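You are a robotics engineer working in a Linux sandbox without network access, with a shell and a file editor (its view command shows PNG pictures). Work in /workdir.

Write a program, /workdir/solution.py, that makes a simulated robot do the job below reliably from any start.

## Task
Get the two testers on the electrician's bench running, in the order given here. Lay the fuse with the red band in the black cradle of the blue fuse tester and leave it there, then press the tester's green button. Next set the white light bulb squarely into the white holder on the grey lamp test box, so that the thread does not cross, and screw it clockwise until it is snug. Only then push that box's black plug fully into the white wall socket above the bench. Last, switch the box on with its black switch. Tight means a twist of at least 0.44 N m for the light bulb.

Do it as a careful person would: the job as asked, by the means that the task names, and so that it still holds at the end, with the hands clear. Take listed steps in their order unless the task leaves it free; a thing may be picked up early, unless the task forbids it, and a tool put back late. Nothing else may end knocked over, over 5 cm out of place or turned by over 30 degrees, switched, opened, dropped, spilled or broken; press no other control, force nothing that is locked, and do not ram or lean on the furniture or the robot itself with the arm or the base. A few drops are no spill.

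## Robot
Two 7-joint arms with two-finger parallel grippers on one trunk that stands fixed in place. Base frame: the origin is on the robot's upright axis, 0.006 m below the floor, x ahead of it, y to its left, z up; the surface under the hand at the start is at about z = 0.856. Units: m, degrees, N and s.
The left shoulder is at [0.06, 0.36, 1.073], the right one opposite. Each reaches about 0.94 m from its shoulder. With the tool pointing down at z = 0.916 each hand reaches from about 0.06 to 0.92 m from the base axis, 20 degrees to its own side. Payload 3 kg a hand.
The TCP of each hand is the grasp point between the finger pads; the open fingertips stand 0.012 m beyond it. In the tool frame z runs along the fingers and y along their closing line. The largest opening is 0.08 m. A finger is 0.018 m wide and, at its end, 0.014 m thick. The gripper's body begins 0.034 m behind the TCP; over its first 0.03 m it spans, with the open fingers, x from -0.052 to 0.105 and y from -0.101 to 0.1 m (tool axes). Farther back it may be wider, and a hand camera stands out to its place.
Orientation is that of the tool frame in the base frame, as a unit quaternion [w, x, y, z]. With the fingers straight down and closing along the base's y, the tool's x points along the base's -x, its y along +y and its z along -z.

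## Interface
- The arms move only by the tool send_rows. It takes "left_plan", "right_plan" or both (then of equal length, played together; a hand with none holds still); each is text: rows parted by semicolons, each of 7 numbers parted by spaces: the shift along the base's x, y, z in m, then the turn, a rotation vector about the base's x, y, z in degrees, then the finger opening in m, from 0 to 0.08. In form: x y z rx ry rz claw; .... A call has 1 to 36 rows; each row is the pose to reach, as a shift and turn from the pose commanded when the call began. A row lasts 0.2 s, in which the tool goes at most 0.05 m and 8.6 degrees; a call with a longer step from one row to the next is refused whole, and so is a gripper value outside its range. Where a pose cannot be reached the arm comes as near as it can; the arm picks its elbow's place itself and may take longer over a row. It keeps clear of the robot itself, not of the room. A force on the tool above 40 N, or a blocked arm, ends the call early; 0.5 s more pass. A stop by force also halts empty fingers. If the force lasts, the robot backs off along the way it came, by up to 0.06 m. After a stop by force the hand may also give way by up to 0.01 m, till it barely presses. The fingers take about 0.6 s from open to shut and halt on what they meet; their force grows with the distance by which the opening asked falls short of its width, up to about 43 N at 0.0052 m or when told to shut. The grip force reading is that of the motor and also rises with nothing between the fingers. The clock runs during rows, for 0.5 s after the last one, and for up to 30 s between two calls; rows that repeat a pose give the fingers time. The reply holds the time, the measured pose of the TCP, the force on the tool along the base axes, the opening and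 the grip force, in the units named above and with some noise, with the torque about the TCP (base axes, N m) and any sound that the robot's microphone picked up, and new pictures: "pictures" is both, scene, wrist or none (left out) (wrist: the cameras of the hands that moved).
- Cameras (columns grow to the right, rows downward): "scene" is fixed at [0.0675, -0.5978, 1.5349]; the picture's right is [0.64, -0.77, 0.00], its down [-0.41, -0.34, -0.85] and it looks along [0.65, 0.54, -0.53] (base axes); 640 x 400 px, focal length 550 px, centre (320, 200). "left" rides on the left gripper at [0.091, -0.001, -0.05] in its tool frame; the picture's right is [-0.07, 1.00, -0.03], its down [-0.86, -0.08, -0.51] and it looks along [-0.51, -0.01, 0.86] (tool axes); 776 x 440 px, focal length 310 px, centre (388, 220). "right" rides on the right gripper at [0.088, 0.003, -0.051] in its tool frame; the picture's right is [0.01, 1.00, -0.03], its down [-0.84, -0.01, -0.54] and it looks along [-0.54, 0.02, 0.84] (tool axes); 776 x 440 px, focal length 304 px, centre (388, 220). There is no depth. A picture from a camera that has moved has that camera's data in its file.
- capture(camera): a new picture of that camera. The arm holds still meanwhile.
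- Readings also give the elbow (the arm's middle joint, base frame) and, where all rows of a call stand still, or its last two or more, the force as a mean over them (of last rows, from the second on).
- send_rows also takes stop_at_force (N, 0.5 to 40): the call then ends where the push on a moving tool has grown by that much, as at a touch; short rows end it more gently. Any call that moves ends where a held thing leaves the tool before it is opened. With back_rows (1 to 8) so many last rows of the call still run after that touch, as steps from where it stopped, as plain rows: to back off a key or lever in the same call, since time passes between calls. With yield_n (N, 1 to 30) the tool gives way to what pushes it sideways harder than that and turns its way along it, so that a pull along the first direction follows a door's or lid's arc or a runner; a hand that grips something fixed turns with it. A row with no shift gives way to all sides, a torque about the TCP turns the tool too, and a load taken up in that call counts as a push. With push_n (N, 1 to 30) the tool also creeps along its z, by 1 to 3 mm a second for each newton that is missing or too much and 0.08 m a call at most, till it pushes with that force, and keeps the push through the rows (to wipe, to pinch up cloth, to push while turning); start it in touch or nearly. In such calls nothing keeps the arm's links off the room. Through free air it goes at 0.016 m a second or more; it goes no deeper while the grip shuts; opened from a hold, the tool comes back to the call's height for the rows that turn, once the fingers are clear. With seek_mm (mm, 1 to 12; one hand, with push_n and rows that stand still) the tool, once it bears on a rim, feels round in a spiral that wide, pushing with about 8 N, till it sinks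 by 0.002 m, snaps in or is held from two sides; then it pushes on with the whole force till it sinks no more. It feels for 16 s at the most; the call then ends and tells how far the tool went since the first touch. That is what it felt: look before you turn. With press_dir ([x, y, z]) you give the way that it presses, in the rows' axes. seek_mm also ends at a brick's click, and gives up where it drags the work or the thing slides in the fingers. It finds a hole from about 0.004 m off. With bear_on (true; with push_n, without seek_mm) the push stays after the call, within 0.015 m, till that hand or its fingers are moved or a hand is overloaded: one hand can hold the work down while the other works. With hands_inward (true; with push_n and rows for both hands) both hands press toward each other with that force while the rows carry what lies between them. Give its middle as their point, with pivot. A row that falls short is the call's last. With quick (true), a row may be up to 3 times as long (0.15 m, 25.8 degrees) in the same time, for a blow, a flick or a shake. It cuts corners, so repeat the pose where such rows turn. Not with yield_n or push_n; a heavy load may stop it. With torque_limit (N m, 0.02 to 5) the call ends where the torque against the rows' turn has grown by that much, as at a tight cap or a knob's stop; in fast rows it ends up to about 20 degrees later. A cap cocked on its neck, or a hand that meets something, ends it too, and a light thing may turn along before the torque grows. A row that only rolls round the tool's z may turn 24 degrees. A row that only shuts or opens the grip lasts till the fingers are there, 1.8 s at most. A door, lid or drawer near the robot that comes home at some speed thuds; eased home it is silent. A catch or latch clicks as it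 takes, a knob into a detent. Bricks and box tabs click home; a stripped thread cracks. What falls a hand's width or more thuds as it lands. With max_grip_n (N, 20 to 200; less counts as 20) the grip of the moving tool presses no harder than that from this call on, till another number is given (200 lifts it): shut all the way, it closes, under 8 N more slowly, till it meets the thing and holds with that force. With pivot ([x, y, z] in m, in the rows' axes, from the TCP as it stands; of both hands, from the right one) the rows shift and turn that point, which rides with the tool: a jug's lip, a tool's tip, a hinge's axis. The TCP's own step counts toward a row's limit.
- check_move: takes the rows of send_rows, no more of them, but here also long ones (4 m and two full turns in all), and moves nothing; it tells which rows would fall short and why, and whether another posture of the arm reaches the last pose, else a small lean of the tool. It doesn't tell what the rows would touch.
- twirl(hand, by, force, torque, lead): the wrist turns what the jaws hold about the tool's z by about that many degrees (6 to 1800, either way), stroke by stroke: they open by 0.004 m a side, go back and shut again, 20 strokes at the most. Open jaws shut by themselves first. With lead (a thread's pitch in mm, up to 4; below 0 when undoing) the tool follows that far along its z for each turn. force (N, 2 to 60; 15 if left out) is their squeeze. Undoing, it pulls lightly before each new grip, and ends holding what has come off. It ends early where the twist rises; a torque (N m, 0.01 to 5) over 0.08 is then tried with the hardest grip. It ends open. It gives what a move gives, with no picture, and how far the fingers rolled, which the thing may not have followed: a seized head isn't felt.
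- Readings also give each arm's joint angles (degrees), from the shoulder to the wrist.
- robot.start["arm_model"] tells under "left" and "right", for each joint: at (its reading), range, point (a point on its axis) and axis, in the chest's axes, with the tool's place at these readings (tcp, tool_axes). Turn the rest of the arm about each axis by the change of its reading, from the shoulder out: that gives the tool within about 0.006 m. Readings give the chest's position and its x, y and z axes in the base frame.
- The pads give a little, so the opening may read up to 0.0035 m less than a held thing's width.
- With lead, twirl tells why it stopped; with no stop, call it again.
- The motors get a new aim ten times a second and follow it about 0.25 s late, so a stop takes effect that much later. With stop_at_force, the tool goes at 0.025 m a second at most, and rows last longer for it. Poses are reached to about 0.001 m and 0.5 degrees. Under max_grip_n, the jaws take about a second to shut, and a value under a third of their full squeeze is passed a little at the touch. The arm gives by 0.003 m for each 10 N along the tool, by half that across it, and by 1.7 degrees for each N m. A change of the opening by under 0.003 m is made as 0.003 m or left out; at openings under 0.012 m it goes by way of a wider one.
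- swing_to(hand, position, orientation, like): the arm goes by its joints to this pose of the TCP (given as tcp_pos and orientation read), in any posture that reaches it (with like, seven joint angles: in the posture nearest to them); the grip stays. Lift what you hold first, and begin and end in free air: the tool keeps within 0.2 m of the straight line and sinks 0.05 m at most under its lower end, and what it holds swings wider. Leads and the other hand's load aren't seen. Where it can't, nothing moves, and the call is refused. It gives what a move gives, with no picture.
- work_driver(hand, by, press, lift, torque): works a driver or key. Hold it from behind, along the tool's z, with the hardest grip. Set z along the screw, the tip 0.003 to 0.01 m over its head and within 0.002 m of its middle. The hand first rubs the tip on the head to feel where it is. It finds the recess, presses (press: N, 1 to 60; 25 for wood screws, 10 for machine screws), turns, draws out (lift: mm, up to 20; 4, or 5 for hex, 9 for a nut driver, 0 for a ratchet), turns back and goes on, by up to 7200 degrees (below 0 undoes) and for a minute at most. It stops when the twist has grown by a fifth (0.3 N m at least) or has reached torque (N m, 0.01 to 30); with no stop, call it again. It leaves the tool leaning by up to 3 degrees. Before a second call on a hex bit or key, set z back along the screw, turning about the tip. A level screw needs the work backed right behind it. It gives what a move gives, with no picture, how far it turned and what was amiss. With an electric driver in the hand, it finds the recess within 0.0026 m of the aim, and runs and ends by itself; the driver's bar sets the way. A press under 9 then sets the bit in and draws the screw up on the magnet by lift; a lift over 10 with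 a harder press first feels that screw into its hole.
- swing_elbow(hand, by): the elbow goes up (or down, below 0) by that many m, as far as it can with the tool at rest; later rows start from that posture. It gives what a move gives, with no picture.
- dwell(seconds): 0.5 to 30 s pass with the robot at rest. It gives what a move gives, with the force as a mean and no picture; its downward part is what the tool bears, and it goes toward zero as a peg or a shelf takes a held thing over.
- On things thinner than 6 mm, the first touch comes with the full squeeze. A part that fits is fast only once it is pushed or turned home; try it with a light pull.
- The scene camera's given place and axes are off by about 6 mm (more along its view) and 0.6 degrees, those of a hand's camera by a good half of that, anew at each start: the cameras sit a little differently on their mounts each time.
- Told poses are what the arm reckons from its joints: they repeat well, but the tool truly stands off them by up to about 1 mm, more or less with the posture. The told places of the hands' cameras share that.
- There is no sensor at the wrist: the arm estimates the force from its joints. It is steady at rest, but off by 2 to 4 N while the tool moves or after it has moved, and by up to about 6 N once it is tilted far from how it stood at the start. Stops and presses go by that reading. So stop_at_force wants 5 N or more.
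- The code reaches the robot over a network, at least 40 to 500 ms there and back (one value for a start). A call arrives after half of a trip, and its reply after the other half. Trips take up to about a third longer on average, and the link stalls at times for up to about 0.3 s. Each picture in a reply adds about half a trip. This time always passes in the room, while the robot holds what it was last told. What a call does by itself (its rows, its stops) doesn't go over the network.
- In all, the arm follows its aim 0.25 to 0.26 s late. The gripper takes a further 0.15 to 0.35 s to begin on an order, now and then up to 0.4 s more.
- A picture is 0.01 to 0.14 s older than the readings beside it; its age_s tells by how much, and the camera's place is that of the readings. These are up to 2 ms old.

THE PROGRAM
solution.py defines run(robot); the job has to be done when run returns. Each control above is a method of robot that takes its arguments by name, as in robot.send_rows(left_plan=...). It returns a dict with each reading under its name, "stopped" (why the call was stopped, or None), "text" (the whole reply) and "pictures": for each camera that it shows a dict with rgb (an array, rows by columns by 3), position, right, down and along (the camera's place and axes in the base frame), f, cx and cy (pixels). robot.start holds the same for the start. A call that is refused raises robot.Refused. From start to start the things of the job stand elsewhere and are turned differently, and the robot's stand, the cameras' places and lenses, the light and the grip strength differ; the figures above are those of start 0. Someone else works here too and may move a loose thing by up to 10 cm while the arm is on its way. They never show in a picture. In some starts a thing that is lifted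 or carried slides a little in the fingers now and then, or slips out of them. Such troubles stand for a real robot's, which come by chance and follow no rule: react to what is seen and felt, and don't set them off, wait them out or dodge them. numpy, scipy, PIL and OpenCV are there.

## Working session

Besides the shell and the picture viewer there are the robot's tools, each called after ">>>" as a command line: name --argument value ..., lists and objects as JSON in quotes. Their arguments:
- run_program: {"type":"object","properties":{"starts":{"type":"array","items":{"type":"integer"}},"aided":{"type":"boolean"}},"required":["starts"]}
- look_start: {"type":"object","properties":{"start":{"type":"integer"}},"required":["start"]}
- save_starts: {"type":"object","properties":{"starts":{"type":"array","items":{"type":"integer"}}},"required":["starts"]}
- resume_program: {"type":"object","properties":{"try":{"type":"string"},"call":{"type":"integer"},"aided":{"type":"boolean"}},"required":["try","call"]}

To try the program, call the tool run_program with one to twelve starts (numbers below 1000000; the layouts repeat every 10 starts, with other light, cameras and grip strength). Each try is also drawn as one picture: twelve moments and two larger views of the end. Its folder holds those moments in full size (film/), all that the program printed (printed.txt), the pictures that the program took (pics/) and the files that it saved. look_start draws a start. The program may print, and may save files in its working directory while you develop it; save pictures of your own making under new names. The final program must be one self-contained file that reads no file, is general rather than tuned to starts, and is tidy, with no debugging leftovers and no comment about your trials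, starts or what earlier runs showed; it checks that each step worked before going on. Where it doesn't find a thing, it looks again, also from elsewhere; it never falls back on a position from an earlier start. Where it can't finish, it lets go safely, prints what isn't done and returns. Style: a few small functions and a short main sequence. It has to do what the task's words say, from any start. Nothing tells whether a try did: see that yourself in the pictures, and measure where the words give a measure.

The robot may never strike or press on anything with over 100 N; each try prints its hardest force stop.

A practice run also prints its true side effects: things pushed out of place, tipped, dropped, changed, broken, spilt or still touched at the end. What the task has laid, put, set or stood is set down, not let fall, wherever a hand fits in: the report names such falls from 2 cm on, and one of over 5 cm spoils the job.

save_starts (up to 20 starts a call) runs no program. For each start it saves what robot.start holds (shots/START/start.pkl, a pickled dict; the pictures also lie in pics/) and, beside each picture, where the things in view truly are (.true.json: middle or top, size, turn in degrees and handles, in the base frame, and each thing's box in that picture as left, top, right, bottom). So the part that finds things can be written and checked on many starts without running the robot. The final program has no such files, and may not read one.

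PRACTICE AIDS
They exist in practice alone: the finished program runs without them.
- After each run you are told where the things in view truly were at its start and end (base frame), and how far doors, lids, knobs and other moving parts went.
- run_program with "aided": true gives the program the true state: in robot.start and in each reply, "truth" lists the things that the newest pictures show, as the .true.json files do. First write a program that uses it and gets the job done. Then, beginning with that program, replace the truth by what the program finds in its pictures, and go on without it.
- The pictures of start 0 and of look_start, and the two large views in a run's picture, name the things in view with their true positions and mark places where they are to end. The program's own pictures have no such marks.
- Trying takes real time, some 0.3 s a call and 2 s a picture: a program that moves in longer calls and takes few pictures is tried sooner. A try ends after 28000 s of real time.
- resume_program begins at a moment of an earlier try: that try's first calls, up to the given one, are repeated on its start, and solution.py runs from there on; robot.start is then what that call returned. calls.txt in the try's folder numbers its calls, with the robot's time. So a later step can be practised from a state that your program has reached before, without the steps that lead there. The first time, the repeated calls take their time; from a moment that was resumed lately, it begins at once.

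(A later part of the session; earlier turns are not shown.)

```bash
cd /workdir; cat dev/src/a_head.py dev/src/d_bench.py
```

```text
"""Test a fuse, then fit a bulb into the lamp test box, plug the box in and switch it on.

Poses are 4 x 4 matrices in the base frame. Things are found by fitting their outlines
to the hand cameras' pictures; moves are chosen against a simple model of the room.
"""
from collections import defaultdict, namedtuple
from contextlib import suppress
from copy import copy
from dataclasses import dataclass, replace
from functools import cache, partial, reduce
from itertools import cycle, islice, product
from operator import itemgetter, mul

import cv2
import numpy as np
from scipy.spatial import ConvexHull
from scipy.spatial.transform import Rotation


class Failed(Exception):
    """An attempt at a step did not work."""


class Blocked(Failed):
    """No clear way was found for a move."""


# ---------------------------------------------------------------- geometry

def pose(place=(0, 0, 0), axes=np.eye(3)):
    matrix = np.eye(4)
    matrix[:3, :3], matrix[:3, 3] = axes, place
    return matrix


def shift(x=0.0, y=0.0, z=0.0):
    return pose((x, y, z))


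def turn(x=0.0, y=0.0, z=0.0):
    """A turn by a rotation vector in degrees."""
    return pose(axes=cv2.Rodrigues(np.radians([x, y, z]))[0])


def lean(heading, pitch=0.0, roll=0.0):
    """The tool pointing down, its fingers raised by pitch toward the heading."""
    return turn(z=heading) @ turn(y=180 - pitch) @ turn(z=roll)


def place(frame):
    return frame[..., :3, 3]


def heading(vector):
    return np.degrees(np.arctan2(vector[1], vector[0]))


def apply(frame, points):
    return np.asarray(points) @ frame[:3, :3].T + frame[:3, 3]


def inverse(frame):
    return pose(-frame[:3, :3].T @ frame[:3, 3], frame[:3, :3].T)


def length(vectors):
    return np.linalg.norm(vectors, axis=-1)


def unit(vectors):
    return vectors / length(vectors)[:, None]


def angle(one, other):
    return np.degrees(np.arctan2(length(np.cross(one, other)), np.dot(one, other)))


def difference(start, end):
    """The shift and the rotation vector (degrees) that lead from start to end."""
    return place(end - start), np.degrees(cv2.Rodrigues(end[:3, :3] @ start[:3, :3].T)[0][:, 0])


def line(poses, step=0.03, degrees=8.0):
    """Closely spaced poses along straight lines through the given ones, the first left out."""
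    path = []
    for start, end in zip(poses, poses[1:]):
        move, spin = difference(start, end)
        count = int(max(length(move) / step, length(spin) / degrees)) + 1
        path += [pose(place(start) + part * move, (turn(*part * spin) @ start)[:3, :3])
                 for part in np.arange(1, count + 1) / count]
    return path


def lattice(low, high, spacing=1.0):
    """Points that fill a block, its corners among them."""
    axes = [np.linspace(a, b, int(np.ceil((b - a) / spacing)) + 1) for a, b in zip(low, high)]
    return np.stack(np.meshgrid(*axes), -1).reshape(-1, 3)


def lathe(profile, sides=24):
    """Points on a body of revolution about z, from (radius, height) pairs."""
    angles = (np.arange(sides) + 0.5) * 2 * np.pi / sides
    return np.array([(r * np.cos(a), r * np.sin(a), z) for r, z in profile for a in angles])


def rounded(low, high, radius):
    """Points on the corners of a block with rounded edges."""
    middle, half = np.add(low, high) / 2, np.subtract(high, low) / 2
    octant = lattice((0, 0, 0), (1, 1, 1), 2)[1:]
    corner = half - radius + radius * octant / length(octant)[:, None]
    return np.vstack([middle + signs * corner for signs in product((-1, 1), repeat=3)])


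# ---------------------------------------------------------------- the bench

# Blocks to keep clear of, from the bench top below the socket: x into the wall, y to the left.
FURNITURE = {
    "bench": ((-0.58, -0.35, -0.5), (0.05, 0.97, 0)),
    "back wall": ((0.04, -1, -1), (1, 2, 2)),
    "side wall": ((-2, -1.5, -1), (1, -0.39, 2)),
    "drawer cabinet": ((-0.185, 0.14, 0.35), (0.1, 0.76, 0.64)),
    "parts bin": ((-0.52, -0.265, 0), (-0.31, -0.1, 0.072)),
    "socket plates": ((-0.54, 0.015, 0), (-0.325, 0.185, 0.02)),
    "back boxes": ((-0.54, 0.22, 0), (-0.357, 0.406, 0.035)),
    "junction boxes": ((-0.16, 0.464, 0), (0.05, 0.74, 0.028)),
    "tape rolls": ((-0.205, 0.745, 0), (0.05, 0.97, 0.04)),
}
TRUNK = ((-0.3, -0.25, 0), (0.12, 0.25, 1.2))
LOOKOUTS = {"left": [(-0.35, 0.57), (-0.25, 0.4), (-0.45, 0.7)], "right": [(-0.2, 0.2), (-0.15, -0.05), (-0.25, 0.35)]}


class Bench:
    """What is known of the workplace. One arm works at it while the other one rests."""

    def __init__(self, robot):
        self.arm, self.idle = Arm(robot, "right"), Arm(robot, "left")
        self.lookouts = {side: cycle(spots) for side, spots in LOOKOUTS.items()}
        self.ground = None
        self.frames = {}
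        self.margin = 0.003
        self.missed = defaultdict(list)
        self.screwed = 0

    def use(self, side):
        if self.arm.side != side:
            self.park()
            self.arm, self.idle = self.idle, self.arm
        return self.arm

    def park(self):
        self.begin([Option(0, [rest_pose(self.arm)])])

    def furniture(self, *without):
        return [(self.ground, *corners) for name, corners in FURNITURE.items() if name not in without]

    def blocks(self, *without):
        """All that the arm has to keep clear of, the given things left out."""
        limbs = self.idle.body([self.idle.joints])[0, :, :3]
        blocks = [(UPRIGHT, *TRUNK), (UPRIGHT, limbs.min(0) - 0.07, limbs.max(0) + 0.07)]
        things = [thing.blocks(frame) for thing, frame in self.frames.items() if thing not in without]
        return sum(things, blocks + self.furniture(*without))

    def begin(self, options, *without, **demands):
        """Choose one of the options, in which the given things may be touched, and swing to its first pose."""
        option, posture = self.arm.choose(options, self.blocks(*without), **demands)
        self.swing_to(posture)
        if not self.arm.load and option.opening != self.arm.opening:
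            self.arm.grip(option.opening)
        return option

    def swing_to(self, posture):
        """Swing to a posture: close to things or low over the bench only near the ends, and within the cord's reach."""
        def measure(postures):
            spheres = arm.body(postures)
            return arm.chain.forward(postures)[7], gaps(spheres, blocks).T, (spheres @ BOTTOM).min(1)

        def lack(postures, rigour):
            tools, room, height = measure(postures)
            away = rigour * length(place(tools[:, None] - ends))
            least_room = np.min(end_room.min(0) - 0.001 + 0.12 * away, 1, initial=0.03)
            least_height = np.min(end_height - 0.02 * (1 - rigour ** 2) + away / 2, 1, initial=self.ground[2, 3] + 0.15)
            lacks = [*least_room - room, (least_height - height) / 3]
            if load is PLUG:
                lacks.append(self.cord_strain(tools @ inverse(grip), ends @ inverse(grip), rigour))
            return length(np.maximum(0, lacks).T)

        arm, (load, grip) = self.arm, self.arm.load or (None, None)
        blocks = self.blocks(load)
        if self.screwed and BOX in self.frames:  # a plan may count on nudging the bulb, but a swing must not hit it
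            blocks += BULB.blocks(self.frames[BOX] @ HOLDER)
        ends, end_room, end_height = measure([arm.joints, posture])
        arm.swing(joint_line(arm.route(posture, lack), 0.45 if load else 0.9))

    def cord_strain(self, plugs, reached, rigour=0):
        """By how much these frames of the plug might overstretch the cord, given some that it does reach."""
        span = partial(cord_span, self.frames[BOX])
        return span(plugs) - max(CORD_LENGTH - 0.09 * rigour, *span(reached) + 0.004)

    def allows(self, plan, frames=(), margin=0.003):
        """Whether a plan could be made with this margin, if things had these other frames."""
        imagined = copy(self)
        imagined.frames, imagined.margin = self.frames | dict(frames), margin
        try:
            plan(imagined)
        except Blocked:
            return False
        return True

    def look_at(self, target, distance, pitch, count, *without):
        """Pictures of a place from different sides."""
        tools = {(side, rise, far): pose(target) @ lean(side, pitch + rise) @ stand_off(distance + far)
                 for side, rise, far in product(range(-75, 91, 15), range(-15, 46, 15), (0, 0.05, 0.1))}
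        eyes = {key: apply(tool, CAMERA) - target for key, tool in tools.items()}
        blocks, views = self.blocks(*without), []
        hidden = {key: clearance(balls(target + np.outer(np.linspace(0.25, 1, 16), eye)), blocks) < 0.02
                  for key, eye in eyes.items()}
        for _ in range(count):
            options = []
            for (side, rise, far), tool in tools.items():
                apart = min([55] + [angle(eyes[side, rise, far], place(view.camera) - target) for view in views])
                cost = abs(side + 20) / 90 + abs(rise) / 40 + 12 * far - apart / 20 + 4 * hidden[side, rise, far]
                options.append(Option(cost, [tool]))
            self.begin(options, wanted=0.04)
            views.append(self.arm.look())
        return views

    def notice(self, things, views, middle, reach):
        """Note where the pictures show these things, within reach of a place; amid clutter only if beyond doubt."""
        def in_the_open(frame):
            return clearance(balls([place(frame)]), self.furniture("bench")) > 0.004

        def red_band(frame):
            return any(any(view.tint_at(apply(frame, [(0, 0, 0.009)]), RED) > 0.55) for view in views)

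        middle = apply(inverse(self.ground), middle)[:2]
        low, high = np.clip([middle - reach, middle + reach], (-0.55, -0.3), (-0.02, 0.92))
        for thing in things:
            known = [self.frames.pop(thing)] if thing in self.frames else []
            if thing is BOX and self.screwed:  # the bulb hides much of the holder
                for view, box in product(views, known):
                    view.hide(apply(box @ HOLDER, BULB.shape.main[:, :3]))
            guesses = [*known, *filter(in_the_open, thing.guesses(views, self.ground, low, high))]
            match = guesses and thing.fit(views, guesses)
            if guesses and thing is PLUG and reach < 0.1:  # its cord may hold it any way up
                match = thing.fit(views, [match.frame @ pose(axes=axes) for axes in ALL_WAYS_UP])
            if (match and match.score() > (thing.lookalike if in_the_open(match.frame) else 1.1)
                    and (thing is not FUSE or red_band(match.frame))):
                self.frames[thing] = match.frame

    def survey(self, *things):
        """Look over the arm's side of the bench till these things are found."""
        for _ in LOOKOUTS[self.arm.side]:
            missing = [thing for thing in things if thing not in self.frames]
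            if missing:
                middle = apply(self.ground, (*next(self.lookouts[self.arm.side]), 0.1))
                self.notice(missing, self.look_at(middle, 0.33, 0, 2), middle, 0.28)

    def locate(self, thing, pitch=0, count=2, beside=()):
        """Find a thing and measure from close by where it is, and which other things lie beside it."""
        for distance, rise in ((0.2, 0), (0.2, 15), (0.25, 30)):
            self.survey(thing)
            if thing in self.frames:
                middle = place(self.frames[thing])
                self.notice([thing, *beside], self.look_at(middle, distance, pitch + rise, count, thing), middle, 0.057)
                if thing in self.frames and length(place(self.frames[thing]) - middle) < 0.04:
                    return self.frames[thing]
        raise Failed(f"the {thing.name} is nowhere to be seen")

    def confirm(self, thing, view):
        """A thing's frame as corrected by one more picture, which has to show it still there."""
        match = thing.shape.fit(self.frames[thing], [view], np.minimum(thing.slack, (2, 2, 1, 0.5, 0.5, 1)), 14)
        if match.support < 0.25:
            raise Failed(f"the {thing.name} is no longer where it was")
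        return match.frame


def rest_pose(arm):
    return shift(0.34, 0.42 if arm.side == "left" else -0.42, 1.25) @ lean(0, 15)


def stand_off(distance):
    """The tool's shift from a place that its camera sees from this distance, clear of the fingers."""
    return shift(*distance * np.array([0.42, 0, -0.91]) - CAMERA)


# ---------------------------------------------------------------- carrying

def raised(frame, by):
    return shift(z=by) @ frame


def grips_from(frame, headings, pitches, opening, back=0.05, cost=0):
    """Ways to bring the fingers round a frame's origin."""
    holds = [(frame @ lean(side, pitch), cost + abs(pitch) / 40) for side, pitch in product(headings, pitches)]
    return [Option(cost, [hold @ shift(z=-back), hold], opening, hold) for hold, cost in holds]


def with_leeway(grips, offsets=((0, 0, 0),), skews=((0, 0, 0),)):
    """Each grip's variants with the hand a little off and askew, the plainest first."""
    changes = sorted(((length(offset) / 0.008) ** 2 + length(skew) / 8, offset, skew)
                     for offset, skew in product(offsets, skews))
    return [[Option(cost + extra, pose(offset) @ poses @ turn(*skew), opening, pose(offset) @ hold @ turn(*skew))
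             for extra, offset, skew in changes] for cost, poses, opening, hold, _ in grips]


def corner_grips(side, cost):
    """Ways to take the plug across two of its corners."""
    return with_leeway(grips_from(shift(z=0.004), (side, side + 180), PITCHES, 0.074, cost=cost),
                       [(0, 0, 0), (0, 0, 0.007)], product((0, -7, 7), [0], [0]))


def end_grips(side, cost):
    """Ways to take the plug by its ends, beside the sleeve; the fingers come in sideways and push a cord aside."""
    grips = []
    for pitch, roll in product(range(-35, 41, 5), (0, 180)):
        spots = turn(z=side) @ shift(0.0165, 0, 0.003 + pitch / 6000) @ [shift(0.014, 0, 0.012), UPRIGHT]
        beside, hold = spots @ lean(0, pitch, roll)
        grips.append([Option(cost + abs(pitch) / 40, [beside @ shift(z=-0.04), beside, hold], 0.052, hold)])
    return grips


def rough_grips(plug):
    """Ways to take the plug by whatever faces the fingers; good enough to tow it into the open."""
    return with_leeway(grips_from(inverse(plug) @ pose(place(plug)), range(0, 360, 15), PITCHES, 0.07, cost=20))


def squared(hold):
    """What becomes of a skewed hold on the plug's sides once the squeeze has set them flat against the pads."""
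    skew = np.degrees(np.cross(hold[:3, 1], (np.sign(hold[0, 1]), 0, 0)))
    return pose(place(hold), (turn(*skew) @ hold)[:3, :3]) if length(skew) < 20 else hold


PITCHES = range(-50, 51, 10)
FUSE_GRIPS = with_leeway(grips_from(shift(z=0.007), (0, 180), PITCHES, 0.028)
                         + grips_from(shift(z=0.007), (90, 270), PITCHES, 0.06, cost=1))
BULB_GRIPS = with_leeway(grips_from(UPRIGHT, range(0, 360, 30), range(0, 71, 10), 0.08, 0.07))
LYING_BULB_GRIPS = with_leeway(
    grip for (z, opening), spin in product([(-0.01, 0.068), (-0.069, 0.036)], range(0, 360, 8))
    for grip in grips_from(turn(z=spin) @ shift(0.005, 0, z) @ turn(y=90), (0, 180), range(-45, 46, 15), opening))
LYING_PLUG_GRIPS = with_leeway(grip for tilt in (-120, -90, -75, -60, 60, 75, 90, 120)
                               for grip in grips_from(turn(y=tilt) @ shift(z=0.02), (0, 180), [0], 0.052, cost=8))
SIDE_GRIPS = with_leeway(grips_from(shift(z=0.004), (90, 270), range(-60, 61, 10), 0.05),
                         product([0], (0, -0.012, 0.012), (0, 0.007)),
                         [*product((0, -7, 7), [0], (0, -10, 10)), (-14, 0, 0), (14, 0, 0)])


@dataclass
class Errand:
    """A thing to be taken with one of the grips and brought to its place by one of the ways in."""
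    thing: Thing
    grips: list
    ways: list

    def way_out(self, bench, tool, hold):
        """Lift; a plug beside the switch is then drawn past it and away, or its cord might raise the lever."""
        lifted = raised(tool, 0.012)
        if self.thing is PLUG:
            spots = apply(bench.frames[BOX] @ SWITCH, [(0, -0.03, 0), (-0.05, -0.07, 0), (-0.04, -0.11, 0)])
            to_lever, *moves = spots - apply(lifted @ inverse(hold), SLEEVE)
            if length(to_lever) < 0.1:
                return [lifted, *(pose(move * (1, 1, 0)) @ lifted for move in moves)]
        return [lifted]

    def risk(self, bench, hold):
        """A cost for a grip that comes in along the cord, or is much like one that has missed."""
        palm, *others = place([hold, *bench.missed[self.thing]] @ shift(z=-0.05))
        along_cord = 2500 * min(0, palm[1]) ** 2 if self.thing is PLUG else 0
        return along_cord + sum(max(0, 4 - 130 * length(palm - other)) for other in others)

    def free_grips(self, bench):
        """Those variants of the grips that leave the hand more room than the plainer ones."""
        frame, blocks = bench.frames[self.thing], bench.blocks(self.thing)
        for variants in self.grips:
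            widest = -1
            for grip in variants:
                gap = hand_clearance(frame @ grip.poses, grip.opening, blocks)
                if gap > max(widest + 0.001, bench.margin):
                    yield grip._replace(cost=grip.cost + self.risk(bench, grip.hold), poses=frame @ grip.poses)
                widest = max(widest, gap)
                if not -0.03 < widest < 0.015:
                    break

    def options(self, bench):
        for cost, poses, opening, hold, _ in self.free_grips(bench):
            poses = [*poses, *self.way_out(bench, poses[-1], hold)]
            for way in self.ways:
                settled = way.poses[::-1] @ squared(hold) if self.thing is PLUG else []
                yield Option(cost + way.cost, poses, opening, hold, [*way.poses @ hold, *settled])

    def plan(self, bench, dearest=np.inf):
        blocks = bench.blocks(self.thing)
        bench.arm.choose(self.options(bench), blocks, patience=0, dearest=dearest, margin=bench.margin)

    def plan_plainly(self, bench):
        least = min(variants[0].cost for variants in self.grips)
        plain = [variants[:4] for variants in self.grips if variants[0].cost < least + 2]
        replace(self, grips=plain).plan(bench, least + LONG_WAY)

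    def fetch(self, bench, once_lifted=lambda bench: None):
        """Pick the thing up and carry it."""
        arm, thing, way = bench.arm, self.thing, bench.begin(self.options(bench), self.thing)
        via, goal = bench.confirm(thing, arm.look()) @ [inverse(bench.frames[thing]) @ way.poses[1], way.hold]
        bench.missed[thing].append(way.hold)  # till it has proved to hold
        if arm.feel(goal, 9, via) and length(place(goal - arm.tool)) > 0.005:
            raise Failed(f"something is in the way of the {thing.name}")
        arm.grip(0)
        arm.load = thing, way.hold
        arm.move(*self.way_out(bench, arm.aim, way.hold), step=0.005)
        once_lifted(bench)
        way_in = self.carry(bench)
        bench.missed[thing].pop()
        return way_in

    def carry(self, bench):
        """Swing the thing to the start of the best way in, anew if it turns in the fingers, and return that way."""
        arm = bench.arm
        check_load(arm)
        for margin in (-0.002, -0.012, -0.012):
            grip = arm.load[1]
            options = [Option(way.cost, way.poses @ grip, arm.width + 0.01) for way in self.ways]
            if self.thing is PLUG:
                unwind(bench, arm.choose(options, bench.blocks(PLUG), margin=margin)[1])
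            way = bench.begin(options, self.thing, margin=margin)
            check_load(arm)
            if length(difference(grip, arm.load[1])[1]) < 8:
                break
        return way.poses @ inverse(grip)


def check_load(arm, play=1):
    """See how the load sits between the fingers; return its match and the picture with it blanked out."""
    (thing, grip), view = arm.load, arm.look()
    if arm.width < 0.012:
        raise Failed(f"the {thing.name} is not in the hand")
    match = thing.fit_in_hand(view, arm.tool, squared(grip) if thing is PLUG and arm.width < 0.0368 else grip, play)
    arm.load = thing, inverse(match.frame) @ arm.tool
    view.hide(apply(match.frame, thing.shape.samples[:, :3]))
    return match, view


def insert(bench, target, seat, short, seek=False):
    """Ease the load along its axis into a seat on the target, trying round it while it stops too short."""
    arm, seat = bench.arm, inverse(bench.frames[target]) @ seat
    for tried, aside in enumerate([(0, 0, 0), (0, 0, 0), *lathe([(0.005 if seek else 0.002, 0)], 6)]):
        match, view = check_load(arm)
        if match.support < 0.22:
            raise Failed(f"the {arm.load[0].name} sits askew in the hand")
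        seen = bench.confirm(target, view)  # less exact, but a try may have moved the target
        goal = (seen if tried else bench.frames[target]) @ seat @ pose(aside)
        arm.move(goal @ shift(z=0.026) @ arm.load[1], step=0.005, degrees=3)
        touched = arm.feel(goal @ shift(z=-0.0075) @ arm.load[1], 6)
        if seek:
            arm.push([arm.aim] * 2, -goal[:3, 2], 12, seek_mm=6)
            check_load(arm, play=3)
        reached = inverse(goal) @ arm.tool @ inverse(arm.load[1])
        if touched and reached[2, 3] < short and reached[2, 2] > 0.98:
            return
        arm.move(goal @ shift(z=0.028 - reached[2, 3]) @ reached @ arm.load[1], step=0.005)
    raise Failed(f"the {arm.load[0].name} does not go into the {target.name}")


def let_go(bench):
    thing, grip = bench.arm.load
    bench.frames[thing], bench.arm.load = bench.arm.tool @ inverse(grip), None
    withdraw(bench, thing)


def withdraw(bench, *without):
    """Open the fingers a little and draw them back from what they were at."""
    arm, options = bench.arm, []
    arm.grip(min(0.08, arm.width + 0.016))
    for back, up in product((0.07, 0.05, 0.03), (0, 0.02, -0.02)):
        end = raised(arm.aim @ shift(z=-back), up)
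        room = min(0.04, clearance(balls([place(end)]), bench.blocks()))
        options.append(Option(10 * abs(up) - 20 * back - 200 * room, [end], arm.width))
    try:
        way, _ = arm.choose(options, bench.blocks(*without), from_here=True, margin=-0.003, wanted=0.01)
        arm.move(*way.poses, step=0.015)
    except Blocked:
        arm.feel(arm.aim @ shift(z=-0.04), 10)


def press(bench, thing, spot, pitches, forces, sound):
    """Push with shut fingers on a spot of a thing, harder each time till the sound comes; tell whether it did."""
    arm, frame, spot = bench.arm, bench.frames[thing], raised(spot, 0.012)
    way = bench.begin(grips_from(frame @ spot, range(0, 360, 30), pitches, 0, 0.035), thing)
    frame, touch = bench.confirm(thing, arm.look()), inverse(frame) @ way.poses[1]
    arm.move(frame @ raised(touch, 0.012), step=0.01)
    arm.sounds = ""
    for force in forces:
        if sound not in arm.sounds:
            arm.feel(frame @ raised(touch, -0.024), force)
    arm.move(frame @ raised(touch, 0.012), way.poses[0], step=0.01)
    return sound in arm.sounds


# ---------------------------------------------------------------- making way

def cord_span(box, plugs):
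    """How much cord it takes from the box to frames of the plug, round the box's corner if need be."""
    x, y, z = (place(inverse(box) @ plugs @ pose(SLEEVE)) - CORD).T
    corner = np.copysign(0.08, y) * np.clip(np.minimum(-x, 0.08 - z) / 0.04, 0, 1)
    return np.abs(corner) + np.sqrt(x ** 2 + (y - corner) ** 2 + z ** 2)


def bearing(bench, plug):
    """By how many degrees a frame of the plug has to turn for its sleeve to face where the cord leaves the box."""
    return heading(apply(turn(z=90) @ inverse(plug) @ bench.frames[BOX], CORD))


def shed_the_cord(bench):
    """Turn the lifted plug to face the box, no farther from it than now, so that a cord across it slides off."""
    arm, away, outlet = bench.arm, bearing(bench, bench.frames[PLUG]), apply(bench.frames[BOX], CORD)
    if abs(away) < 70 or arm.width < 0.039:
        return
    out, blocks, options = place(bench.frames[PLUG]) - outlet, bench.blocks(PLUG), []
    for side, rise, roll in product(range(-60, 61, 20), (25, 40, 55, 70), range(-60, 61, 30)):
        plug = pose(outlet) @ turn(z=heading(out) + side - 90) @ turn(x=rise) @ shift(y=length(out)) @ turn(y=roll)
        tool = plug @ turn(z=np.copysign(abs(away) - 80, -away)) @ arm.load[1]
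        if clearance(swept(PLUG.surface(), line([arm.aim, tool]) @ inverse(arm.load[1])), blocks) > 0.008:
            options.append(Option((abs(side) + rise / 2 + abs(roll)) / 60, [tool], arm.width))
    with suppress(Blocked):
        arm.move(*arm.choose(options, blocks, from_here=True, margin=-0.002)[0].poses, step=0.01, degrees=5)


def unwind(bench, posture):
    """If the hand has to turn the long way to a posture, let it do so while it points along the plug's slack cord."""
    arm, outlet, options = bench.arm, pose(apply(bench.frames[BOX], CORD)), []
    if arm.chain.winding(*arm.joints) @ arm.chain.winding(*posture) > 0:
        return
    for side, pitch, roll, far in product(range(-90, 91, 45), (10, 30, 50), range(0, 360, 30), (0.12, 0.16)):
        tools = outlet @ lean(side, pitch, roll) @ shift(z=-far) @ [turn(z=more) for more in (0, 140, 280)]
        options += [Option(pitch / 40 + 50 * (far - 0.12), poses, arm.width) for poses in (tools, tools[::-1])]
    arm.move(*bench.begin(options, dearest=LONG_WAY).poses)


def open_places(bench, thing, reach=1, degrees=0, upright=True):
    """Frames near its present one in which a thing could rest freely, upright or else as now; the handiest first."""
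    frame, blocks, spheres, ends = bench.frames[thing], bench.blocks(thing, "bench"), thing.surface(), []
    rest = turn(z=heading(frame[:, 0])) if upright else pose(axes=frame[:3, :3])
    height = -apply(rest, thing.shape.samples[:, :3])[:, 2].min()
    spots = apply(bench.ground, lattice((-0.27, -0.2, height), (-0.06, 0.8, height), 0.03))
    for spot, more in product(spots[length(spots - place(frame)) < reach], range(-degrees, degrees + 1, 15)):
        end = pose(spot) @ turn(z=more) @ rest
        gap = clearance(swept(spheres, [end]), blocks)
        if gap > 0.015:
            ends.append((60 * length(spot - place(frame)) ** 2 + abs(more) / 60 + 0.4 / (gap + 0.02), end))
    return [end for _, end in sorted(ends, key=itemgetter(0))]


def ways_down(ends, cost=0):
    return [Option(cost + rank / 4, [raised(end, 0.02), raised(end, 0.005)]) for rank, end in enumerate(ends)]


def set_down(bench):
    bench.arm.feel(raised(bench.arm.aim, -0.026), 6)
    let_go(bench)


def make_way(bench, errand, thing, grips, places):
    """While an errand is blocked, move the thing to where it is not, if possible even if the thing springs back."""
    def works(end):
        return bench.allows(errand.plan_plainly, {thing: end}, 0.008)

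    def doubts(end):
        short = line([end, bench.frames[thing]], 0.01, 4)
        spares = [short[len(short) // 6], short[len(short) // 3], end @ turn(z=15), end @ turn(z=-15)]
        return sum(not works(spare) for spare in spares)

    side = bench.arm.side
    for _ in range(3):
        if bench.allows(errand.plan):
            return
        ends = sorted(islice(filter(works, places()), 12), key=doubts)
        stopovers = bench.arm.random.permutation(places())[:12] if thing is errand.thing else []
        bench.use("right")
        Errand(thing, grips, ways_down(ends) + ways_down(stopovers, 40)).fetch(bench)
        set_down(bench)
        bench.locate(thing, 10, 3)
        bench.use(side)


def recover(bench):
    """After a mishap, put back what the hand holds and draw it back."""
    arm = bench.arm
    if arm.load:
        arm.grip(0)
    if arm.load and arm.width > 0.012:
        thing = arm.load[0]
        ways = ways_down([bench.frames[thing]]) + ways_down(open_places(bench, thing, 0.1, 90), 6)
        with suppress(Blocked):
            Errand(thing, [], ways).carry(bench)
        set_down(bench)
    arm.load = None
    if arm.opening < arm.width - 0.005 or bench.frames and clearance(balls([place(arm.tool)]), bench.blocks()) < 0.03:
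        withdraw(bench, FUSE, BULB, PLUG)
```

```bash
cd /workdir; cat dev/src/e_steps.py
```

```text
# ---------------------------------------------------------------- the steps

SNUG = 0.68  # N m: the twist that is asked for, and the noise of its reading on top


def find_the_bench(bench):
    """Draw both hands back, check their cameras and find the wall socket, from which the room is laid out."""
    def lookout(arm, y):
        return shift(y=y) @ rest_pose(arm) @ turn(*arm.random.uniform(-1, 1, 3) * (0, 5, 12))

    views = []
    for arm in (bench.idle, bench.arm):
        arm.move(lookout(arm, 0))
        arm.calibrate()
    for y in (-0.12, 0.05, 0.22):
        bench.arm.move(lookout(bench.arm, y))
        views.append(bench.arm.look())
    match = SOCKET.fit(views, SOCKET.guesses(views, shift(z=0.856), (0.6, -1), (1.2, 0.2)))
    if not match:
        raise Failed("the wall socket is nowhere to be seen")
    bench.frames[SOCKET], bench.ground = match.frame, raised(match.frame, -0.17)
    bench.notice([BOX, BULB, PLUG], views, place(bench.ground), 0.6)
    bench.survey(BOX, BULB, PLUG)
    bench.ground = raised(bench.locate(SOCKET, 35, 3), -0.17)


def ways_to_cradle(tester):
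    return [Option(0, [raised(tester @ CRADLE @ turn(z=end), up) for up in (0.03, 0.009)]) for end in (0, 180)]


def lay_the_fuse(bench):
    def in_cradle():
        fuse = inverse(bench.frames[TESTER] @ CRADLE) @ bench.locate(FUSE, beside=(BLUE_FUSE, YELLOW_FUSE))
        return np.all(np.abs(place(fuse)) < (0.007, 0.011, 0.0045)) and abs(fuse[2, 0]) < 0.12

    arm, errand = bench.use("left"), Errand(FUSE, FUSE_GRIPS, ways_to_cradle(bench.locate(TESTER)))
    if in_cradle():
        return
    make_way(bench, errand, BULB, BULB_GRIPS, lambda: open_places(bench, BULB))
    insert(bench, TESTER, raised(errand.fetch(bench)[-1], -0.009), 0.012)
    arm.move(raised(arm.aim, 0.001))
    let_go(bench)
    if not in_cradle():
        raise Failed("the fuse does not lie in the cradle")


def press_the_button(bench):
    if not press(bench, TESTER, UPRIGHT, [0], (10, 20, 32), "click"):
        raise Failed("the button does not click")


def ways_to_holder(box):
    """Ways to lower the bulb into the holder and to turn it there by a stroke."""
    return [Option(60 / stroke, box @ HOLDER @ turn(z=side) @ [shift(z=0.03), UPRIGHT, turn(z=-stroke)])
            for side, stroke in product(range(0, 360, 30), (70, 50, 35))]


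def reach_for_the_bulb(bench, ways):
    """Bring the open hand before the seated bulb; return the poses that take it through the last leg of a way."""
    options = [Option(way.cost + grip.cost, [*way.poses[-2] @ grip.poses, way.poses[-1] @ grip.hold])
               for way, (grip,) in product(ways, BULB_GRIPS)]
    return bench.begin(options, BULB).poses[1:]


def twist(arm, start, end, press):
    """Grip the bulb, press it down and turn it toward a pose till it resists; return by how many degrees."""
    arm.move(start)
    arm.grip(0)
    arm.move(raised(start, -press))
    arm.play(line([arm.aim, raised(end, -press - 0.001)], degrees=2), torque_limit=SNUG)
    turned = length(difference(start, arm.tool)[1])
    arm.grip(0.074)
    return turned


def screw(bench, start, end):
    """Turn the bulb in strokes till it resists from the start of one. Pressing keeps the box from turning along."""
    for _ in range(20):
        turned = twist(bench.arm, start, end, 0.008 if bench.screwed else 0.001)
        bench.screwed += turned
        if turned < 7:
            break
    else:
        raise Failed("the bulb does not get snug")
    if bench.screwed < 140:
        while bench.screwed > -30:
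            bench.screwed -= max(10, twist(bench.arm, end, start, -0.001))
        bench.screwed = 0
        raise Failed("the bulb's thread was crossed")


def fit_the_bulb(bench):
    arm, ways = bench.use("right"), ways_to_holder(bench.locate(BOX))
    bulb = bench.locate(BULB, 15)
    if bulb[2, 2] > 0.95:
        bench.frames[BULB] = pose(place(bulb))
    if bench.screwed:
        start, end = reach_for_the_bulb(bench, ways[:3])
    else:
        errand = Errand(BULB, BULB_GRIPS, ways)
        make_way(bench, errand, BULB, LYING_BULB_GRIPS, lambda: open_places(bench, BULB, 0.3, 180, upright=False))
        _, seat, turned = errand.fetch(bench)
        insert(bench, BOX, seat, 0.006)
        bulb = bench.frames[BULB] = pose(place(arm.aim @ inverse(arm.load[1])))
        arm.load, start, end = None, arm.aim, bulb @ inverse(seat) @ turned @ inverse(bulb) @ arm.aim
    screw(bench, start, end)
    withdraw(bench, BULB)


def plug_places(bench):
    """Where the plug could stand, leaning as now or upright; first where its springy cord changes least."""
    def change(end):
        bend = length(apply((inverse(end) - inverse(plug)) @ bench.frames[BOX], CORD))
        return bend + length(place(end - plug)) / 3 + angle(end[2, :3], plug[2, :3]) / 1000

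    plug, home = bench.frames[PLUG], bench.frames[SOCKET] @ PLUGGED
    ends = open_places(bench, PLUG, 0.14, 90) + open_places(bench, PLUG, 0.14, 90, upright=False)
    return sorted((end for end in ends if bench.cord_strain(end, (plug, home)) < 0), key=change)


def nudged_bulb(bench, errand):
    """The bulb where it leaves room for an errand, or at least before the socket: the box slides aside at a touch."""
    bulbs = [pose(give * bench.ground[:3, 1]) @ bench.frames[BOX] @ HOLDER for give in (0, 0.018, -0.018)]
    for plan, bulb in product((errand.plan_plainly, errand.plan), bulbs):
        if bench.allows(plan, {BULB: bulb}):
            return bulb
    return max(bulbs, key=lambda bulb: min(0.06, abs((inverse(bench.ground) @ bulb)[1, 3])))


def fetch_the_plug(bench):
    """Bring the plug before the socket, by way of a handier place if need be."""
    errand = Errand(PLUG, SIDE_GRIPS, [Option(0, bench.frames[SOCKET] @ PLUGGED @ [shift(z=0.028), shift(z=0.005)])])
    bench.frames[BULB] = nudged_bulb(bench, errand)
    away, up = bearing(bench, bench.frames[PLUG]), bench.frames[PLUG][2]
    free = up[0] if abs(up[0]) > 0.7 else -away  # the side that is clear of the bench, or else of the passing cord
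    corner, side = (40, 0) if free > 0 else (-40, 180)
    if abs(away) > 63 and (up[2] < 0.99 or bench.missed[PLUG] or not bench.allows(errand.plan)):
        errand.grips = SIDE_GRIPS + corner_grips(corner, -8) + end_grips(side, -8)
    elif not bench.allows(errand.plan):
        errand.grips = SIDE_GRIPS + end_grips(0, 1) + end_grips(180, 1)
    grips = SIDE_GRIPS + corner_grips(corner, 2.5) + end_grips(side, 3.5) + corner_grips(-corner, 7)
    grips += LYING_PLUG_GRIPS + rough_grips(bench.frames[PLUG])
    make_way(bench, errand, PLUG, grips, lambda: plug_places(bench))
    errand.fetch(bench, shed_the_cord)


def rock_home(arm):
    """Rock the plug on its pins under a firm push, wider each time, till it snaps in."""
    for degrees in (2.5, 4):
        if "snap" not in arm.sounds:
            pins = arm.aim @ inverse(arm.load[1]) @ shift(z=-0.02)
            tilts = [*lathe([(degrees, 0)] * 2, 12), (0, 0, 0)]
            arm.push([pins @ turn(*tilt) @ inverse(pins) @ arm.aim for tilt in tilts], -pins[:3, 2], 30)


def plug_in(bench):
    def proud():
        """By how much the plug stands out of the socket."""
        plug = inverse(bench.frames[SOCKET] @ PLUGGED) @ bench.locate(PLUG, 25, 3)
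        return plug[2, 3] if length(place(plug)) < 0.02 else np.inf

    if proud() == np.inf:
        fetch_the_plug(bench)
        bench.arm.sounds = ""
        insert(bench, SOCKET, bench.frames[SOCKET] @ PLUGGED, 0.015, seek=True)
        rock_home(bench.arm)
        let_go(bench)
    if "snap" not in bench.arm.sounds or proud() > 0.003:
        if proud() < np.inf:
            press(bench, PLUG, shift(z=0.012), (-44, -32, -20, 20, 32, 44), [38], "snap")
        if proud() > 0.003:
            raise Failed("the plug is not fully in")


def ways_to_switch(box):
    """Ways to pinch the lever and raise it by turning the hand about its pivot."""
    ways = []
    for pitch, roll, twist in product(range(15, 56, 5), (0, 180), (0, -15, 15)):
        pinch = turn(x=25) @ shift(y=-0.025) @ turn(y=twist) @ turn(x=-25) @ lean(90, pitch, roll)
        poses = [pinch @ shift(z=-0.05), *(turn(x=-up) @ pinch for up in range(0, 37, 9))]
        poses.append(shift(y=-0.04, z=0.01) @ poses[-1])
        ways.append(Option(abs(pitch - 40) / 40 + abs(twist) / 10, box @ SWITCH @ poses, 0.03))
    return ways


def plan_switching(bench):
    bench.arm.choose(ways_to_switch(bench.frames[BOX]), bench.blocks(), margin=bench.margin, patience=0)


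def ways_to_slide(bench):
    """Small moves of the bulb, and of the box with it, that free the switch; clockwise, so that it stays tight."""
    box, blocks = bench.frames[BOX], bench.blocks(BOX, BULB, "bench")
    for move, spin in product(lathe([(0.02, 0), (0.033, 0)], 10), (5, 14, 25)):
        end = box @ shift(0.04) @ pose(move) @ turn(z=-spin) @ shift(-0.04)
        if (clearance(swept(BOX.surface(), [end]), blocks) > 0.008 and cord_span(end, bench.frames[PLUG]) < CORD_LENGTH
                and bench.allows(plan_switching, {BOX: end, BULB: end @ HOLDER}, 0.008)):
            yield Option(100 * length(move) + spin / 10, [box @ HOLDER, end @ HOLDER])


def slide_the_box(bench):
    start, end = reach_for_the_bulb(bench, ways_to_slide(bench))
    bench.arm.move(start)
    bench.arm.grip(0)
    bench.arm.feel(end, 15)
    withdraw(bench, BULB)
    bench.frames[BULB] = bench.locate(BOX, 20) @ HOLDER


def switch_on(bench):
    def lit():
        bulb = place(bench.frames[BOX] @ HOLDER)
        return any(view.glows(bulb) for view in bench.look_at(bulb, 0.25, 20, 2, BULB))

    if BOX in bench.frames and lit():
        return
    bench.frames[BULB] = bench.locate(BOX, 20) @ HOLDER
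    if not bench.allows(plan_switching):
        slide_the_box(bench)
    way = bench.begin(ways_to_switch(bench.frames[BOX]))
    bench.arm.feel(way.poses[1], 8)
    bench.arm.grip(0)
    bench.arm.move(*way.poses[2:-1], step=0.003, degrees=4)
    bench.arm.grip(way.opening)
    bench.arm.move(way.poses[-1], step=0.01)
    if not lit():
        raise Failed("the bulb does not light")


def persist(step, bench, attempts=8):
    """Try a step till it works; return what went wrong last if it never does."""
    for _ in range(attempts):
        try:
            recover(bench)
            return step(bench)
        except Exception as error:  # whatever it was, the hand has to let go safely
            trouble = error
    return trouble


STEPS = [find_the_bench, lay_the_fuse, press_the_button, fit_the_bulb, plug_in, switch_on]


def run(robot):
    bench = Bench(robot)
    for number, step in enumerate(STEPS):
        trouble = persist(step, bench)
        if trouble:
            print(f"Not done, as {trouble}:", ", ".join(left.__name__.replace("_", " ") for left in STEPS[number:]))
            break
    persist(Bench.park, bench)
```

```bash
cd /workdir; cat dev/src/c_arm.py
```

```text
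# ---------------------------------------------------------------- clearance

def balls(points, radius=0.0):
    return np.insert(np.asarray(points, float), 3, radius, axis=-1)


BOTTOM = np.array([0, 0, 1, -1])  # gives a sphere's lowest height
CAMERA = np.array([0.09, 0, -0.05])
HAND = np.vstack([
    balls(lattice((-0.01, -0.092, -0.1), (0.01, 0.092, -0.044), 0.024), 0.009),
    balls(lattice((-0.052, -0.016, -0.085), (-0.032, 0.016, -0.035))),
    balls([(0.093, 0, -0.068), (0.06, 0, -0.085)], 0.021),
    balls([(-0.04, -0.04, -0.127), (-0.055, -0.055, -0.127)], 0.028),
    balls([(0, 0, z) for z in np.linspace(-0.265, -0.125, 6)], 0.048)])


def swept(spheres, path):
    """Spheres that ride on the tool, for each pose of a path."""
    path = np.asarray(path)
    return balls(spheres[:, :3] @ path[:, :3, :3].swapaxes(1, 2) + place(path)[:, None], spheres[:, 3])


def hand(opening):
    return np.vstack([HAND, *map(balls, fingers(opening, FINGER_ROOT))])


def gaps(spheres, blocks):
    """The gap from each sphere (x, y, z, radius) to the nearest of the blocks (frame, low, high)."""
    frames, low, high = map(np.float32, zip(*blocks))
    local = frames[:, :3, :3].swapaxes(1, 2) @ (np.float32(spheres.reshape(-1, 4).T[:3]).copy() - frames[:, :3, 3:])
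    out = np.maximum(low[..., None] - local, local - high[..., None])
    nearest = np.min(np.linalg.norm(np.maximum(out, 0), axis=1) + np.minimum(out.max(1), 0), 0)
    return nearest.reshape(spheres.shape[:-1]) - spheres[..., 3]


def clearance(spheres, blocks):
    return gaps(spheres, blocks).min()


def hand_clearance(path, opening, blocks):
    """The gap that the hand keeps along a path; the fingertips may come closer."""
    tips = balls(np.vstack(fingers(opening, FINGER_TIP - (0, 0, 0.004))))
    return min(clearance(swept(hand(opening), path), blocks), 4 * clearance(swept(tips, path), blocks))


# ---------------------------------------------------------------- arms

# Poses to go through in straight lines. Hold is the tool's pose on a thing, which a swing takes to the later poses.
Option = namedtuple("Option", "cost poses opening hold later", defaults=[0.08, None, ()])
WIDEST_ANGLES = np.radians([(-118, -95, -135, 0, -180, -22, -210), (118, 95, 135, 163, 180, 150, 210)])
LONG_WAY = 8  # the cost of turning a load by more than half a turn
LEVERS = np.array([0.6, 0.6, 0.5, 0.5, 0.25, 0.3, 0.12])  # about how far the hand is from each joint's axis
EASY_POSTURE = np.radians([0, 20, 0, 100, 0, 55, 0])
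SEED_SPREAD = np.radians([50, 20, 80, 20, 160, 40, 170])
SEED_POSTURES = EASY_POSTURE + SEED_SPREAD * np.random.default_rng(0).uniform(-1, 1, (60, 7))


class Chain:
    """An arm's kinematics, for many postures at once: each is a row of joint angles in radians."""

    def __init__(self, model, chest):
        self.zero = np.radians(model["at"])
        self.low, self.high = np.clip(np.radians(model["range"]).T, *WIDEST_ANGLES)
        self.tool = chest @ pose(model["tcp"], np.transpose(model["tool_axes"]))
        self.hinges = [chest @ pose(point, Rotation.align_vectors(axis, (0, 0, 1))[0].as_matrix())
                       for point, axis in zip(model["point"], model["axis"])]
        self.links = [inverse(one) @ other for one, other in zip(self.hinges, self.hinges[1:] + [self.tool])]

    def forward(self, postures):
        """The frames of the seven joints, each with its axis along z, and of the tool."""
        frames = [np.tile(self.hinges[0], (len(postures), 1, 1))]
        for link, change in zip(self.links, np.transpose(postures - self.zero)):
            spin = np.tile(np.eye(4), (len(postures), 1, 1))
            spin[:, :2, :2] = np.transpose([[np.cos(change), np.sin(change)], [-np.sin(change), np.cos(change)]])
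            frames.append(frames[-1] @ spin @ link)
        return np.array(frames)

    def solve(self, goal, postures, rounds=25):
        """Postures near the given ones that reach the goal, and which of them do."""
        for _ in range(rounds):
            frames = self.forward(postures)
            axes, tools = frames[:7, :, :3, 2], frames[7]
            reached = np.abs(goal - tools).max((1, 2)) < 5e-4
            if reached.all():
                break
            error = np.c_[place(goal - tools), np.cross(tools[:, :3, :3], goal[:3, :3], axis=-2).sum(2) / 2]
            motions = np.dstack([np.cross(axes, place(tools - frames[:7])), axes]).swapaxes(0, 1)
            unstopped = self.step(postures, motions, error) != postures
            postures = self.step(postures, motions * unstopped[..., None], error)
        return postures, reached

    def step(self, postures, motions, error):
        """One damped step against the tool's error, within the joints' limits."""
        change = motions @ np.linalg.solve(motions.swapaxes(1, 2) @ motions + 1e-4 * np.eye(6), error[..., None])
        change = change[..., 0] / np.maximum(1, np.abs(change).max(1) / 0.4)
        return self.limited(postures + change)

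    def limited(self, postures, slack=0.06):
        return np.clip(postures, self.low + slack, self.high - slack)

    def follow(self, path, firsts):
        """The series of postures that follow a path on from each of the first ones, as far as they can."""
        series = np.array(firsts)[:, None]
        for goal in path:
            if len(series):
                postures, reached = self.solve(goal, 0.7 * series[:, -1] + 0.3 * self.limited(series[:, -1], 0.45), 8)
                smooth = np.abs(postures - series[:, -1]).max(1) < 0.5
                series = np.hstack([series, postures[:, None]])[reached & smooth]
        return series

    def winding(self, *posture):
        """The tool's turn as a quaternion; those of two postures point apart if it turns the long way between them."""
        axes = np.array(self.hinges)[:, :3, 2]
        return reduce(mul, Rotation.from_rotvec(axes * (posture - self.zero)[:, None])).as_quat()

    def limbs(self, postures):
        """Spheres round the elbow, the forearm and the wrist."""
        elbow, wrist = self.forward(postures)[[3, 5]]
        return np.hstack([balls(np.linspace(place(elbow), place(wrist), 6, axis=1), 0.075),
                          swept(balls([(0, 0, -0.07), (0, 0, 0.07)], 0.055), wrist)])

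    def strain(self, postures):
        """A cost that grows near joint limits, near full stretch and with joint travel."""
        slack = np.minimum(postures - self.low, self.high - postures).min(0)
        slack[3] = min(slack[3], postures[:, 3].min() - 0.6)
        awkward = np.abs(postures - EASY_POSTURE)[:, [0, 2, 4]].mean()
        travel = np.abs(np.diff(postures, axis=0)).sum()
        return 3 * np.maximum(0.3 - slack, 0).sum() + 0.5 * awkward + 0.03 * travel


class Judge:
    """Puts costs on an arm's options. They must keep the margin from the blocks, and should keep the wanted gap."""

    def __init__(self, arm, blocks, from_here=False, margin=0.003, wanted=0.02):
        self.arm, self.blocks, self.from_here, self.margin, self.wanted = arm, blocks, from_here, margin, wanted
        self.tightness, self.tracks, self.winding = map(cache, (self.tightness, self.tracks, arm.chain.winding))

    def crowding(self, gap):
        return 5 * max(0, 1 - gap / self.wanted) ** 3 if gap > self.margin else np.inf

    def path(self, leg):
        poses = np.reshape(leg, (-1, 4, 4))
        return line([self.arm.tool if self.from_here else poses[0], *poses])

    def tightness(self, leg, opening):
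        return self.crowding(hand_clearance(self.path(leg), opening, self.blocks))

    def least_cost(self, option):
        return option.cost + sum(self.tightness(leg, option.opening) for leg in legs(option))

    def tracks(self, leg):
        """The costs of following a leg in various postures, with the first and the last of these."""
        chain, path = self.arm.chain, self.path(leg)
        firsts, reached = chain.solve(path[0], [self.arm.joints] if self.from_here else SEED_POSTURES)
        tracks = [(chain.strain(series) + self.crowding(clearance(chain.limbs(series), self.blocks) / 2), series)
                  for series in chain.follow(path, np.array(firsts)[reached])]
        return [(cost, series[0], series[-1]) for cost, series in tracks if cost < np.inf]

    def travel(self, joints, goal, loaded):
        """The cost of a swing; a load is best turned the short way, or a cord might wind round the hand."""
        long_way = loaded and self.winding(*joints) @ self.winding(*goal) < 0
        return 0.15 * np.abs(goal - joints).sum() + LONG_WAY * bool(long_way)

    def plans(self, option):
        """Ways to carry out an option: the cost, the first posture of each leg, and the last posture of all."""
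        plans = [(0, [], self.arm.joints)]
        for leg in legs(option):
            plans = plans and [
                min(((so_far + cost + self.travel(joints, first, firsts or self.arm.load), [*firsts, first], last)
                     for so_far, firsts, joints in plans), key=itemgetter(0)) for cost, first, last in self.tracks(leg)]
        return plans


def legs(option):
    return [tuple(np.ravel(poses)) for poses in (option.poses, option.later) if len(poses)]


class Arm:
    """One arm with its gripper and its camera."""

    def __init__(self, robot, side):
        self.robot, self.side = robot, side
        chest = pose(robot.start["chest position"], np.transpose(robot.start["chest axes"]))
        self.chain = Chain(robot.start["arm_model"][side], chest)
        self.random = np.random.default_rng(0)
        self.mount_error = np.eye(4)
        self.opening = 0.08
        self.sounds = ""
        self.load = None
        self.way_back = []
        self.read(robot.start, UPRIGHT)

    def read(self, reply, aim):
        """Take over the readings after a move to an aim; tell whether it ran to its end."""
        w, x, y, z = reply[self.side + "_orientation"]
        self.tool = pose(reply[self.side + "_tcp_pos"], Rotation.from_quat([x, y, z, w]).as_matrix())
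        self.joints = np.radians(reply[self.side + "_joint angles"])
        self.width = reply[self.side + "_gripper_width"]
        move, spin = difference(self.tool, aim)
        self.aim = self.tool if reply["stopped"] or length(move) > 0.01 or length(spin) > 4 else aim
        self.sounds += str(reply.get("heard", ""))
        return not reply["stopped"]

    def play(self, path, **limits):
        for first in range(0, len(path), 36):
            goals = path[first:first + 36]
            rows = [np.r_[(*difference(self.aim, goal), self.opening)] for goal in goals]
            plan = "; ".join(" ".join(f"{value:.5f}" for value in row) for row in rows)
            if not self.read(self.robot.send_rows(**{self.side + "_plan": plan}, **limits), goals[-1]):
                return False
        return True

    def move(self, *poses, step=0.03, degrees=7.0):
        """Go through the poses in straight lines."""
        if not self.play(line([self.aim, *poses], step, degrees)):
            raise Failed(f"the {self.side} hand was stopped on its way")

    def feel(self, goal, force, *via):
        """Go slowly toward the goal; tell whether a touch ended the move."""
        return not self.play(line([self.aim, *via, goal], 0.002), stop_at_force=force)

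    def push(self, path, direction, force, **seeking):
        """Go along a path while pressing in a direction."""
        self.play(path, push_n=force, press_dir=direction.tolist(), **seeking)
        self.aim = self.tool

    def grip(self, opening):
        self.opening = opening
        self.play([self.aim] * 4)

    def picture(self):
        picture = self.robot.capture(camera=self.side)["pictures"][self.side]
        told = pose(picture["position"], np.transpose([picture[axis] for axis in ("right", "down", "along")]))
        return View(picture, self.tool @ self.mount_error @ inverse(self.tool) @ told)

    def look(self):
        """A picture with the fingers blanked out."""
        view = self.picture()
        for finger in fingers(self.width - 0.001, 1.1 * np.vstack([FINGER_TIP, FINGER_ROOT])):
            view.hide(apply(self.tool, finger))
        return view

    def calibrate(self):
        """Correct the camera's place by where it sees the open finger pads."""
        fit = partial(PADS.fit, views=[self.picture()], slack=(8, 8, 8, 0.5, 0, 0.5), widest=20)
        match = best_of(fit(self.tool @ pose(offset)) for offset in lattice((-0.012,) * 3, (0.012,) * 3, 0.006))
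        if match.support < 0.45:
            raise Failed(f"the {self.side} camera does not see the fingers")
        self.mount_error = inverse(match.frame) @ self.tool @ self.mount_error

    def body(self, postures):
        """Spheres round the arm, the hand and its load in these postures."""
        spheres = [hand(self.width), *map(balls, fingers(self.width, FINGER_TIP))]
        if self.load:
            spheres.extend(swept(self.load[0].surface(), [inverse(self.load[1])]))
        return np.hstack([swept(np.vstack(spheres), self.chain.forward(postures)[7]), self.chain.limbs(postures)])

    def choose(self, options, blocks, patience=25, dearest=np.inf, **demands):
        """The best option that is in reach and clear of the blocks, and the posture to begin it in."""
        judge, best, best_cost = Judge(self, blocks, **demands), None, dearest
        for least, option in sorted(((judge.least_cost(option), option) for option in options), key=itemgetter(0)):
            if least + 0.4 >= best_cost or best and patience <= 0:
                break
            plans = judge.plans(option)
            patience -= bool(plans)
            for cost, firsts, _ in plans:
                if least + cost < best_cost:
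                    best, best_cost = (option, firsts[0]), least + cost
        if best is None:
            raise Blocked(f"the {self.side} hand finds no clear way")
        return best

    def route(self, goal, lack):
        """Stops of a swing to the goal: drafts are bent till one has room, by ever milder standards."""
        def draft():
            stops = [self.joints, *self.way_back[:self.random.integers(len(self.way_back) + 1) * (rigour < 0.5)]]
            via = self.random.normal((stops[-1] + goal) / 2, 0.8 * np.sqrt(1 - rigour))
            return evenly([*stops, self.chain.limited(via), goal])

        for rigour in np.geomspace(1, 0.06, 24):
            band = min((draft() for _ in range(12 if rigour < 1 else 1)), key=lambda band: lack(band, rigour).max())
            for _ in range(40):
                if lack(band, rigour).max() < 0.003:
                    self.way_back = shortcut(list(band), lambda *ends: lack(evenly(ends), rigour).max() < 0.004)[::-1]
                    return self.way_back[::-1]
                band = evenly([self.joints, *self.chain.limited(bent(band, partial(lack, rigour=rigour))[1:-1]), goal])
        raise Blocked(f"the {self.side} arm finds no clear way")

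    def swing(self, postures):
        """Go through the postures; where one is refused, take the same way in a posture of the arm's choice."""
        for joints, tool in zip(postures, self.chain.forward(postures)[7]):
            x, y, z, w = Rotation.from_matrix(tool[:3, :3]).as_quat().tolist()
            try:
                reply = self.robot.swing_to(hand=self.side, position=place(tool).tolist(), orientation=[w, x, y, z],
                                            like=np.degrees(joints).tolist())
            except self.robot.Refused:
                self.move(*self.chain.forward(joint_line([self.joints, joints], 0.1))[7])
            else:
                if not self.read(reply, tool):
                    raise Failed(f"the {self.side} arm was stopped on its way")


def joint_line(stops, step):
    """Postures at most a step apart through the given ones, the first left out."""
    return [joints for start, end in zip(stops, stops[1:])
            for joints in np.linspace(start, end, int(np.abs(end - start).max() / step) + 2)[1:]]


def evenly(stops):
    """Postures along the given ones, so spaced that the hand goes about as far from each to the next."""
    marks = np.cumsum([0, *length(np.diff(stops, axis=0) * LEVERS)])
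    parts = np.linspace(0, marks[-1], int(marks[-1] / 0.015) + 3)
    return np.transpose([np.interp(parts, marks, angles) for angles in np.transpose(stops)])


def bent(band, lack):
    """A band of postures pushed one step out of wherever it lacks room."""
    lacks = lack(band)
    tight = np.flatnonzero(lacks)
    slopes = ([lack(band[tight] + nudge) for nudge in np.diag(0.004 / LEVERS)] - lacks[tight]).T / 0.004
    steps = np.minimum(lacks[tight] / (length(slopes) ** 2 + 0.01), 0.03 / (length(slopes) + 0.01))
    shares = np.exp(-np.subtract.outer(np.arange(len(band)), tight) ** 2 / 12)
    return band - shares * steps @ slopes / LEVERS / shares.sum(1, keepdims=True).clip(1)


def shortcut(stops, free):
    """The stops without those that can be skipped."""
    last = next((n for n in range(len(stops) - 1, 1, -1) if free(stops[0], stops[n])), 1)
    return stops[:1] + shortcut(stops[last:], free) if stops else []
```

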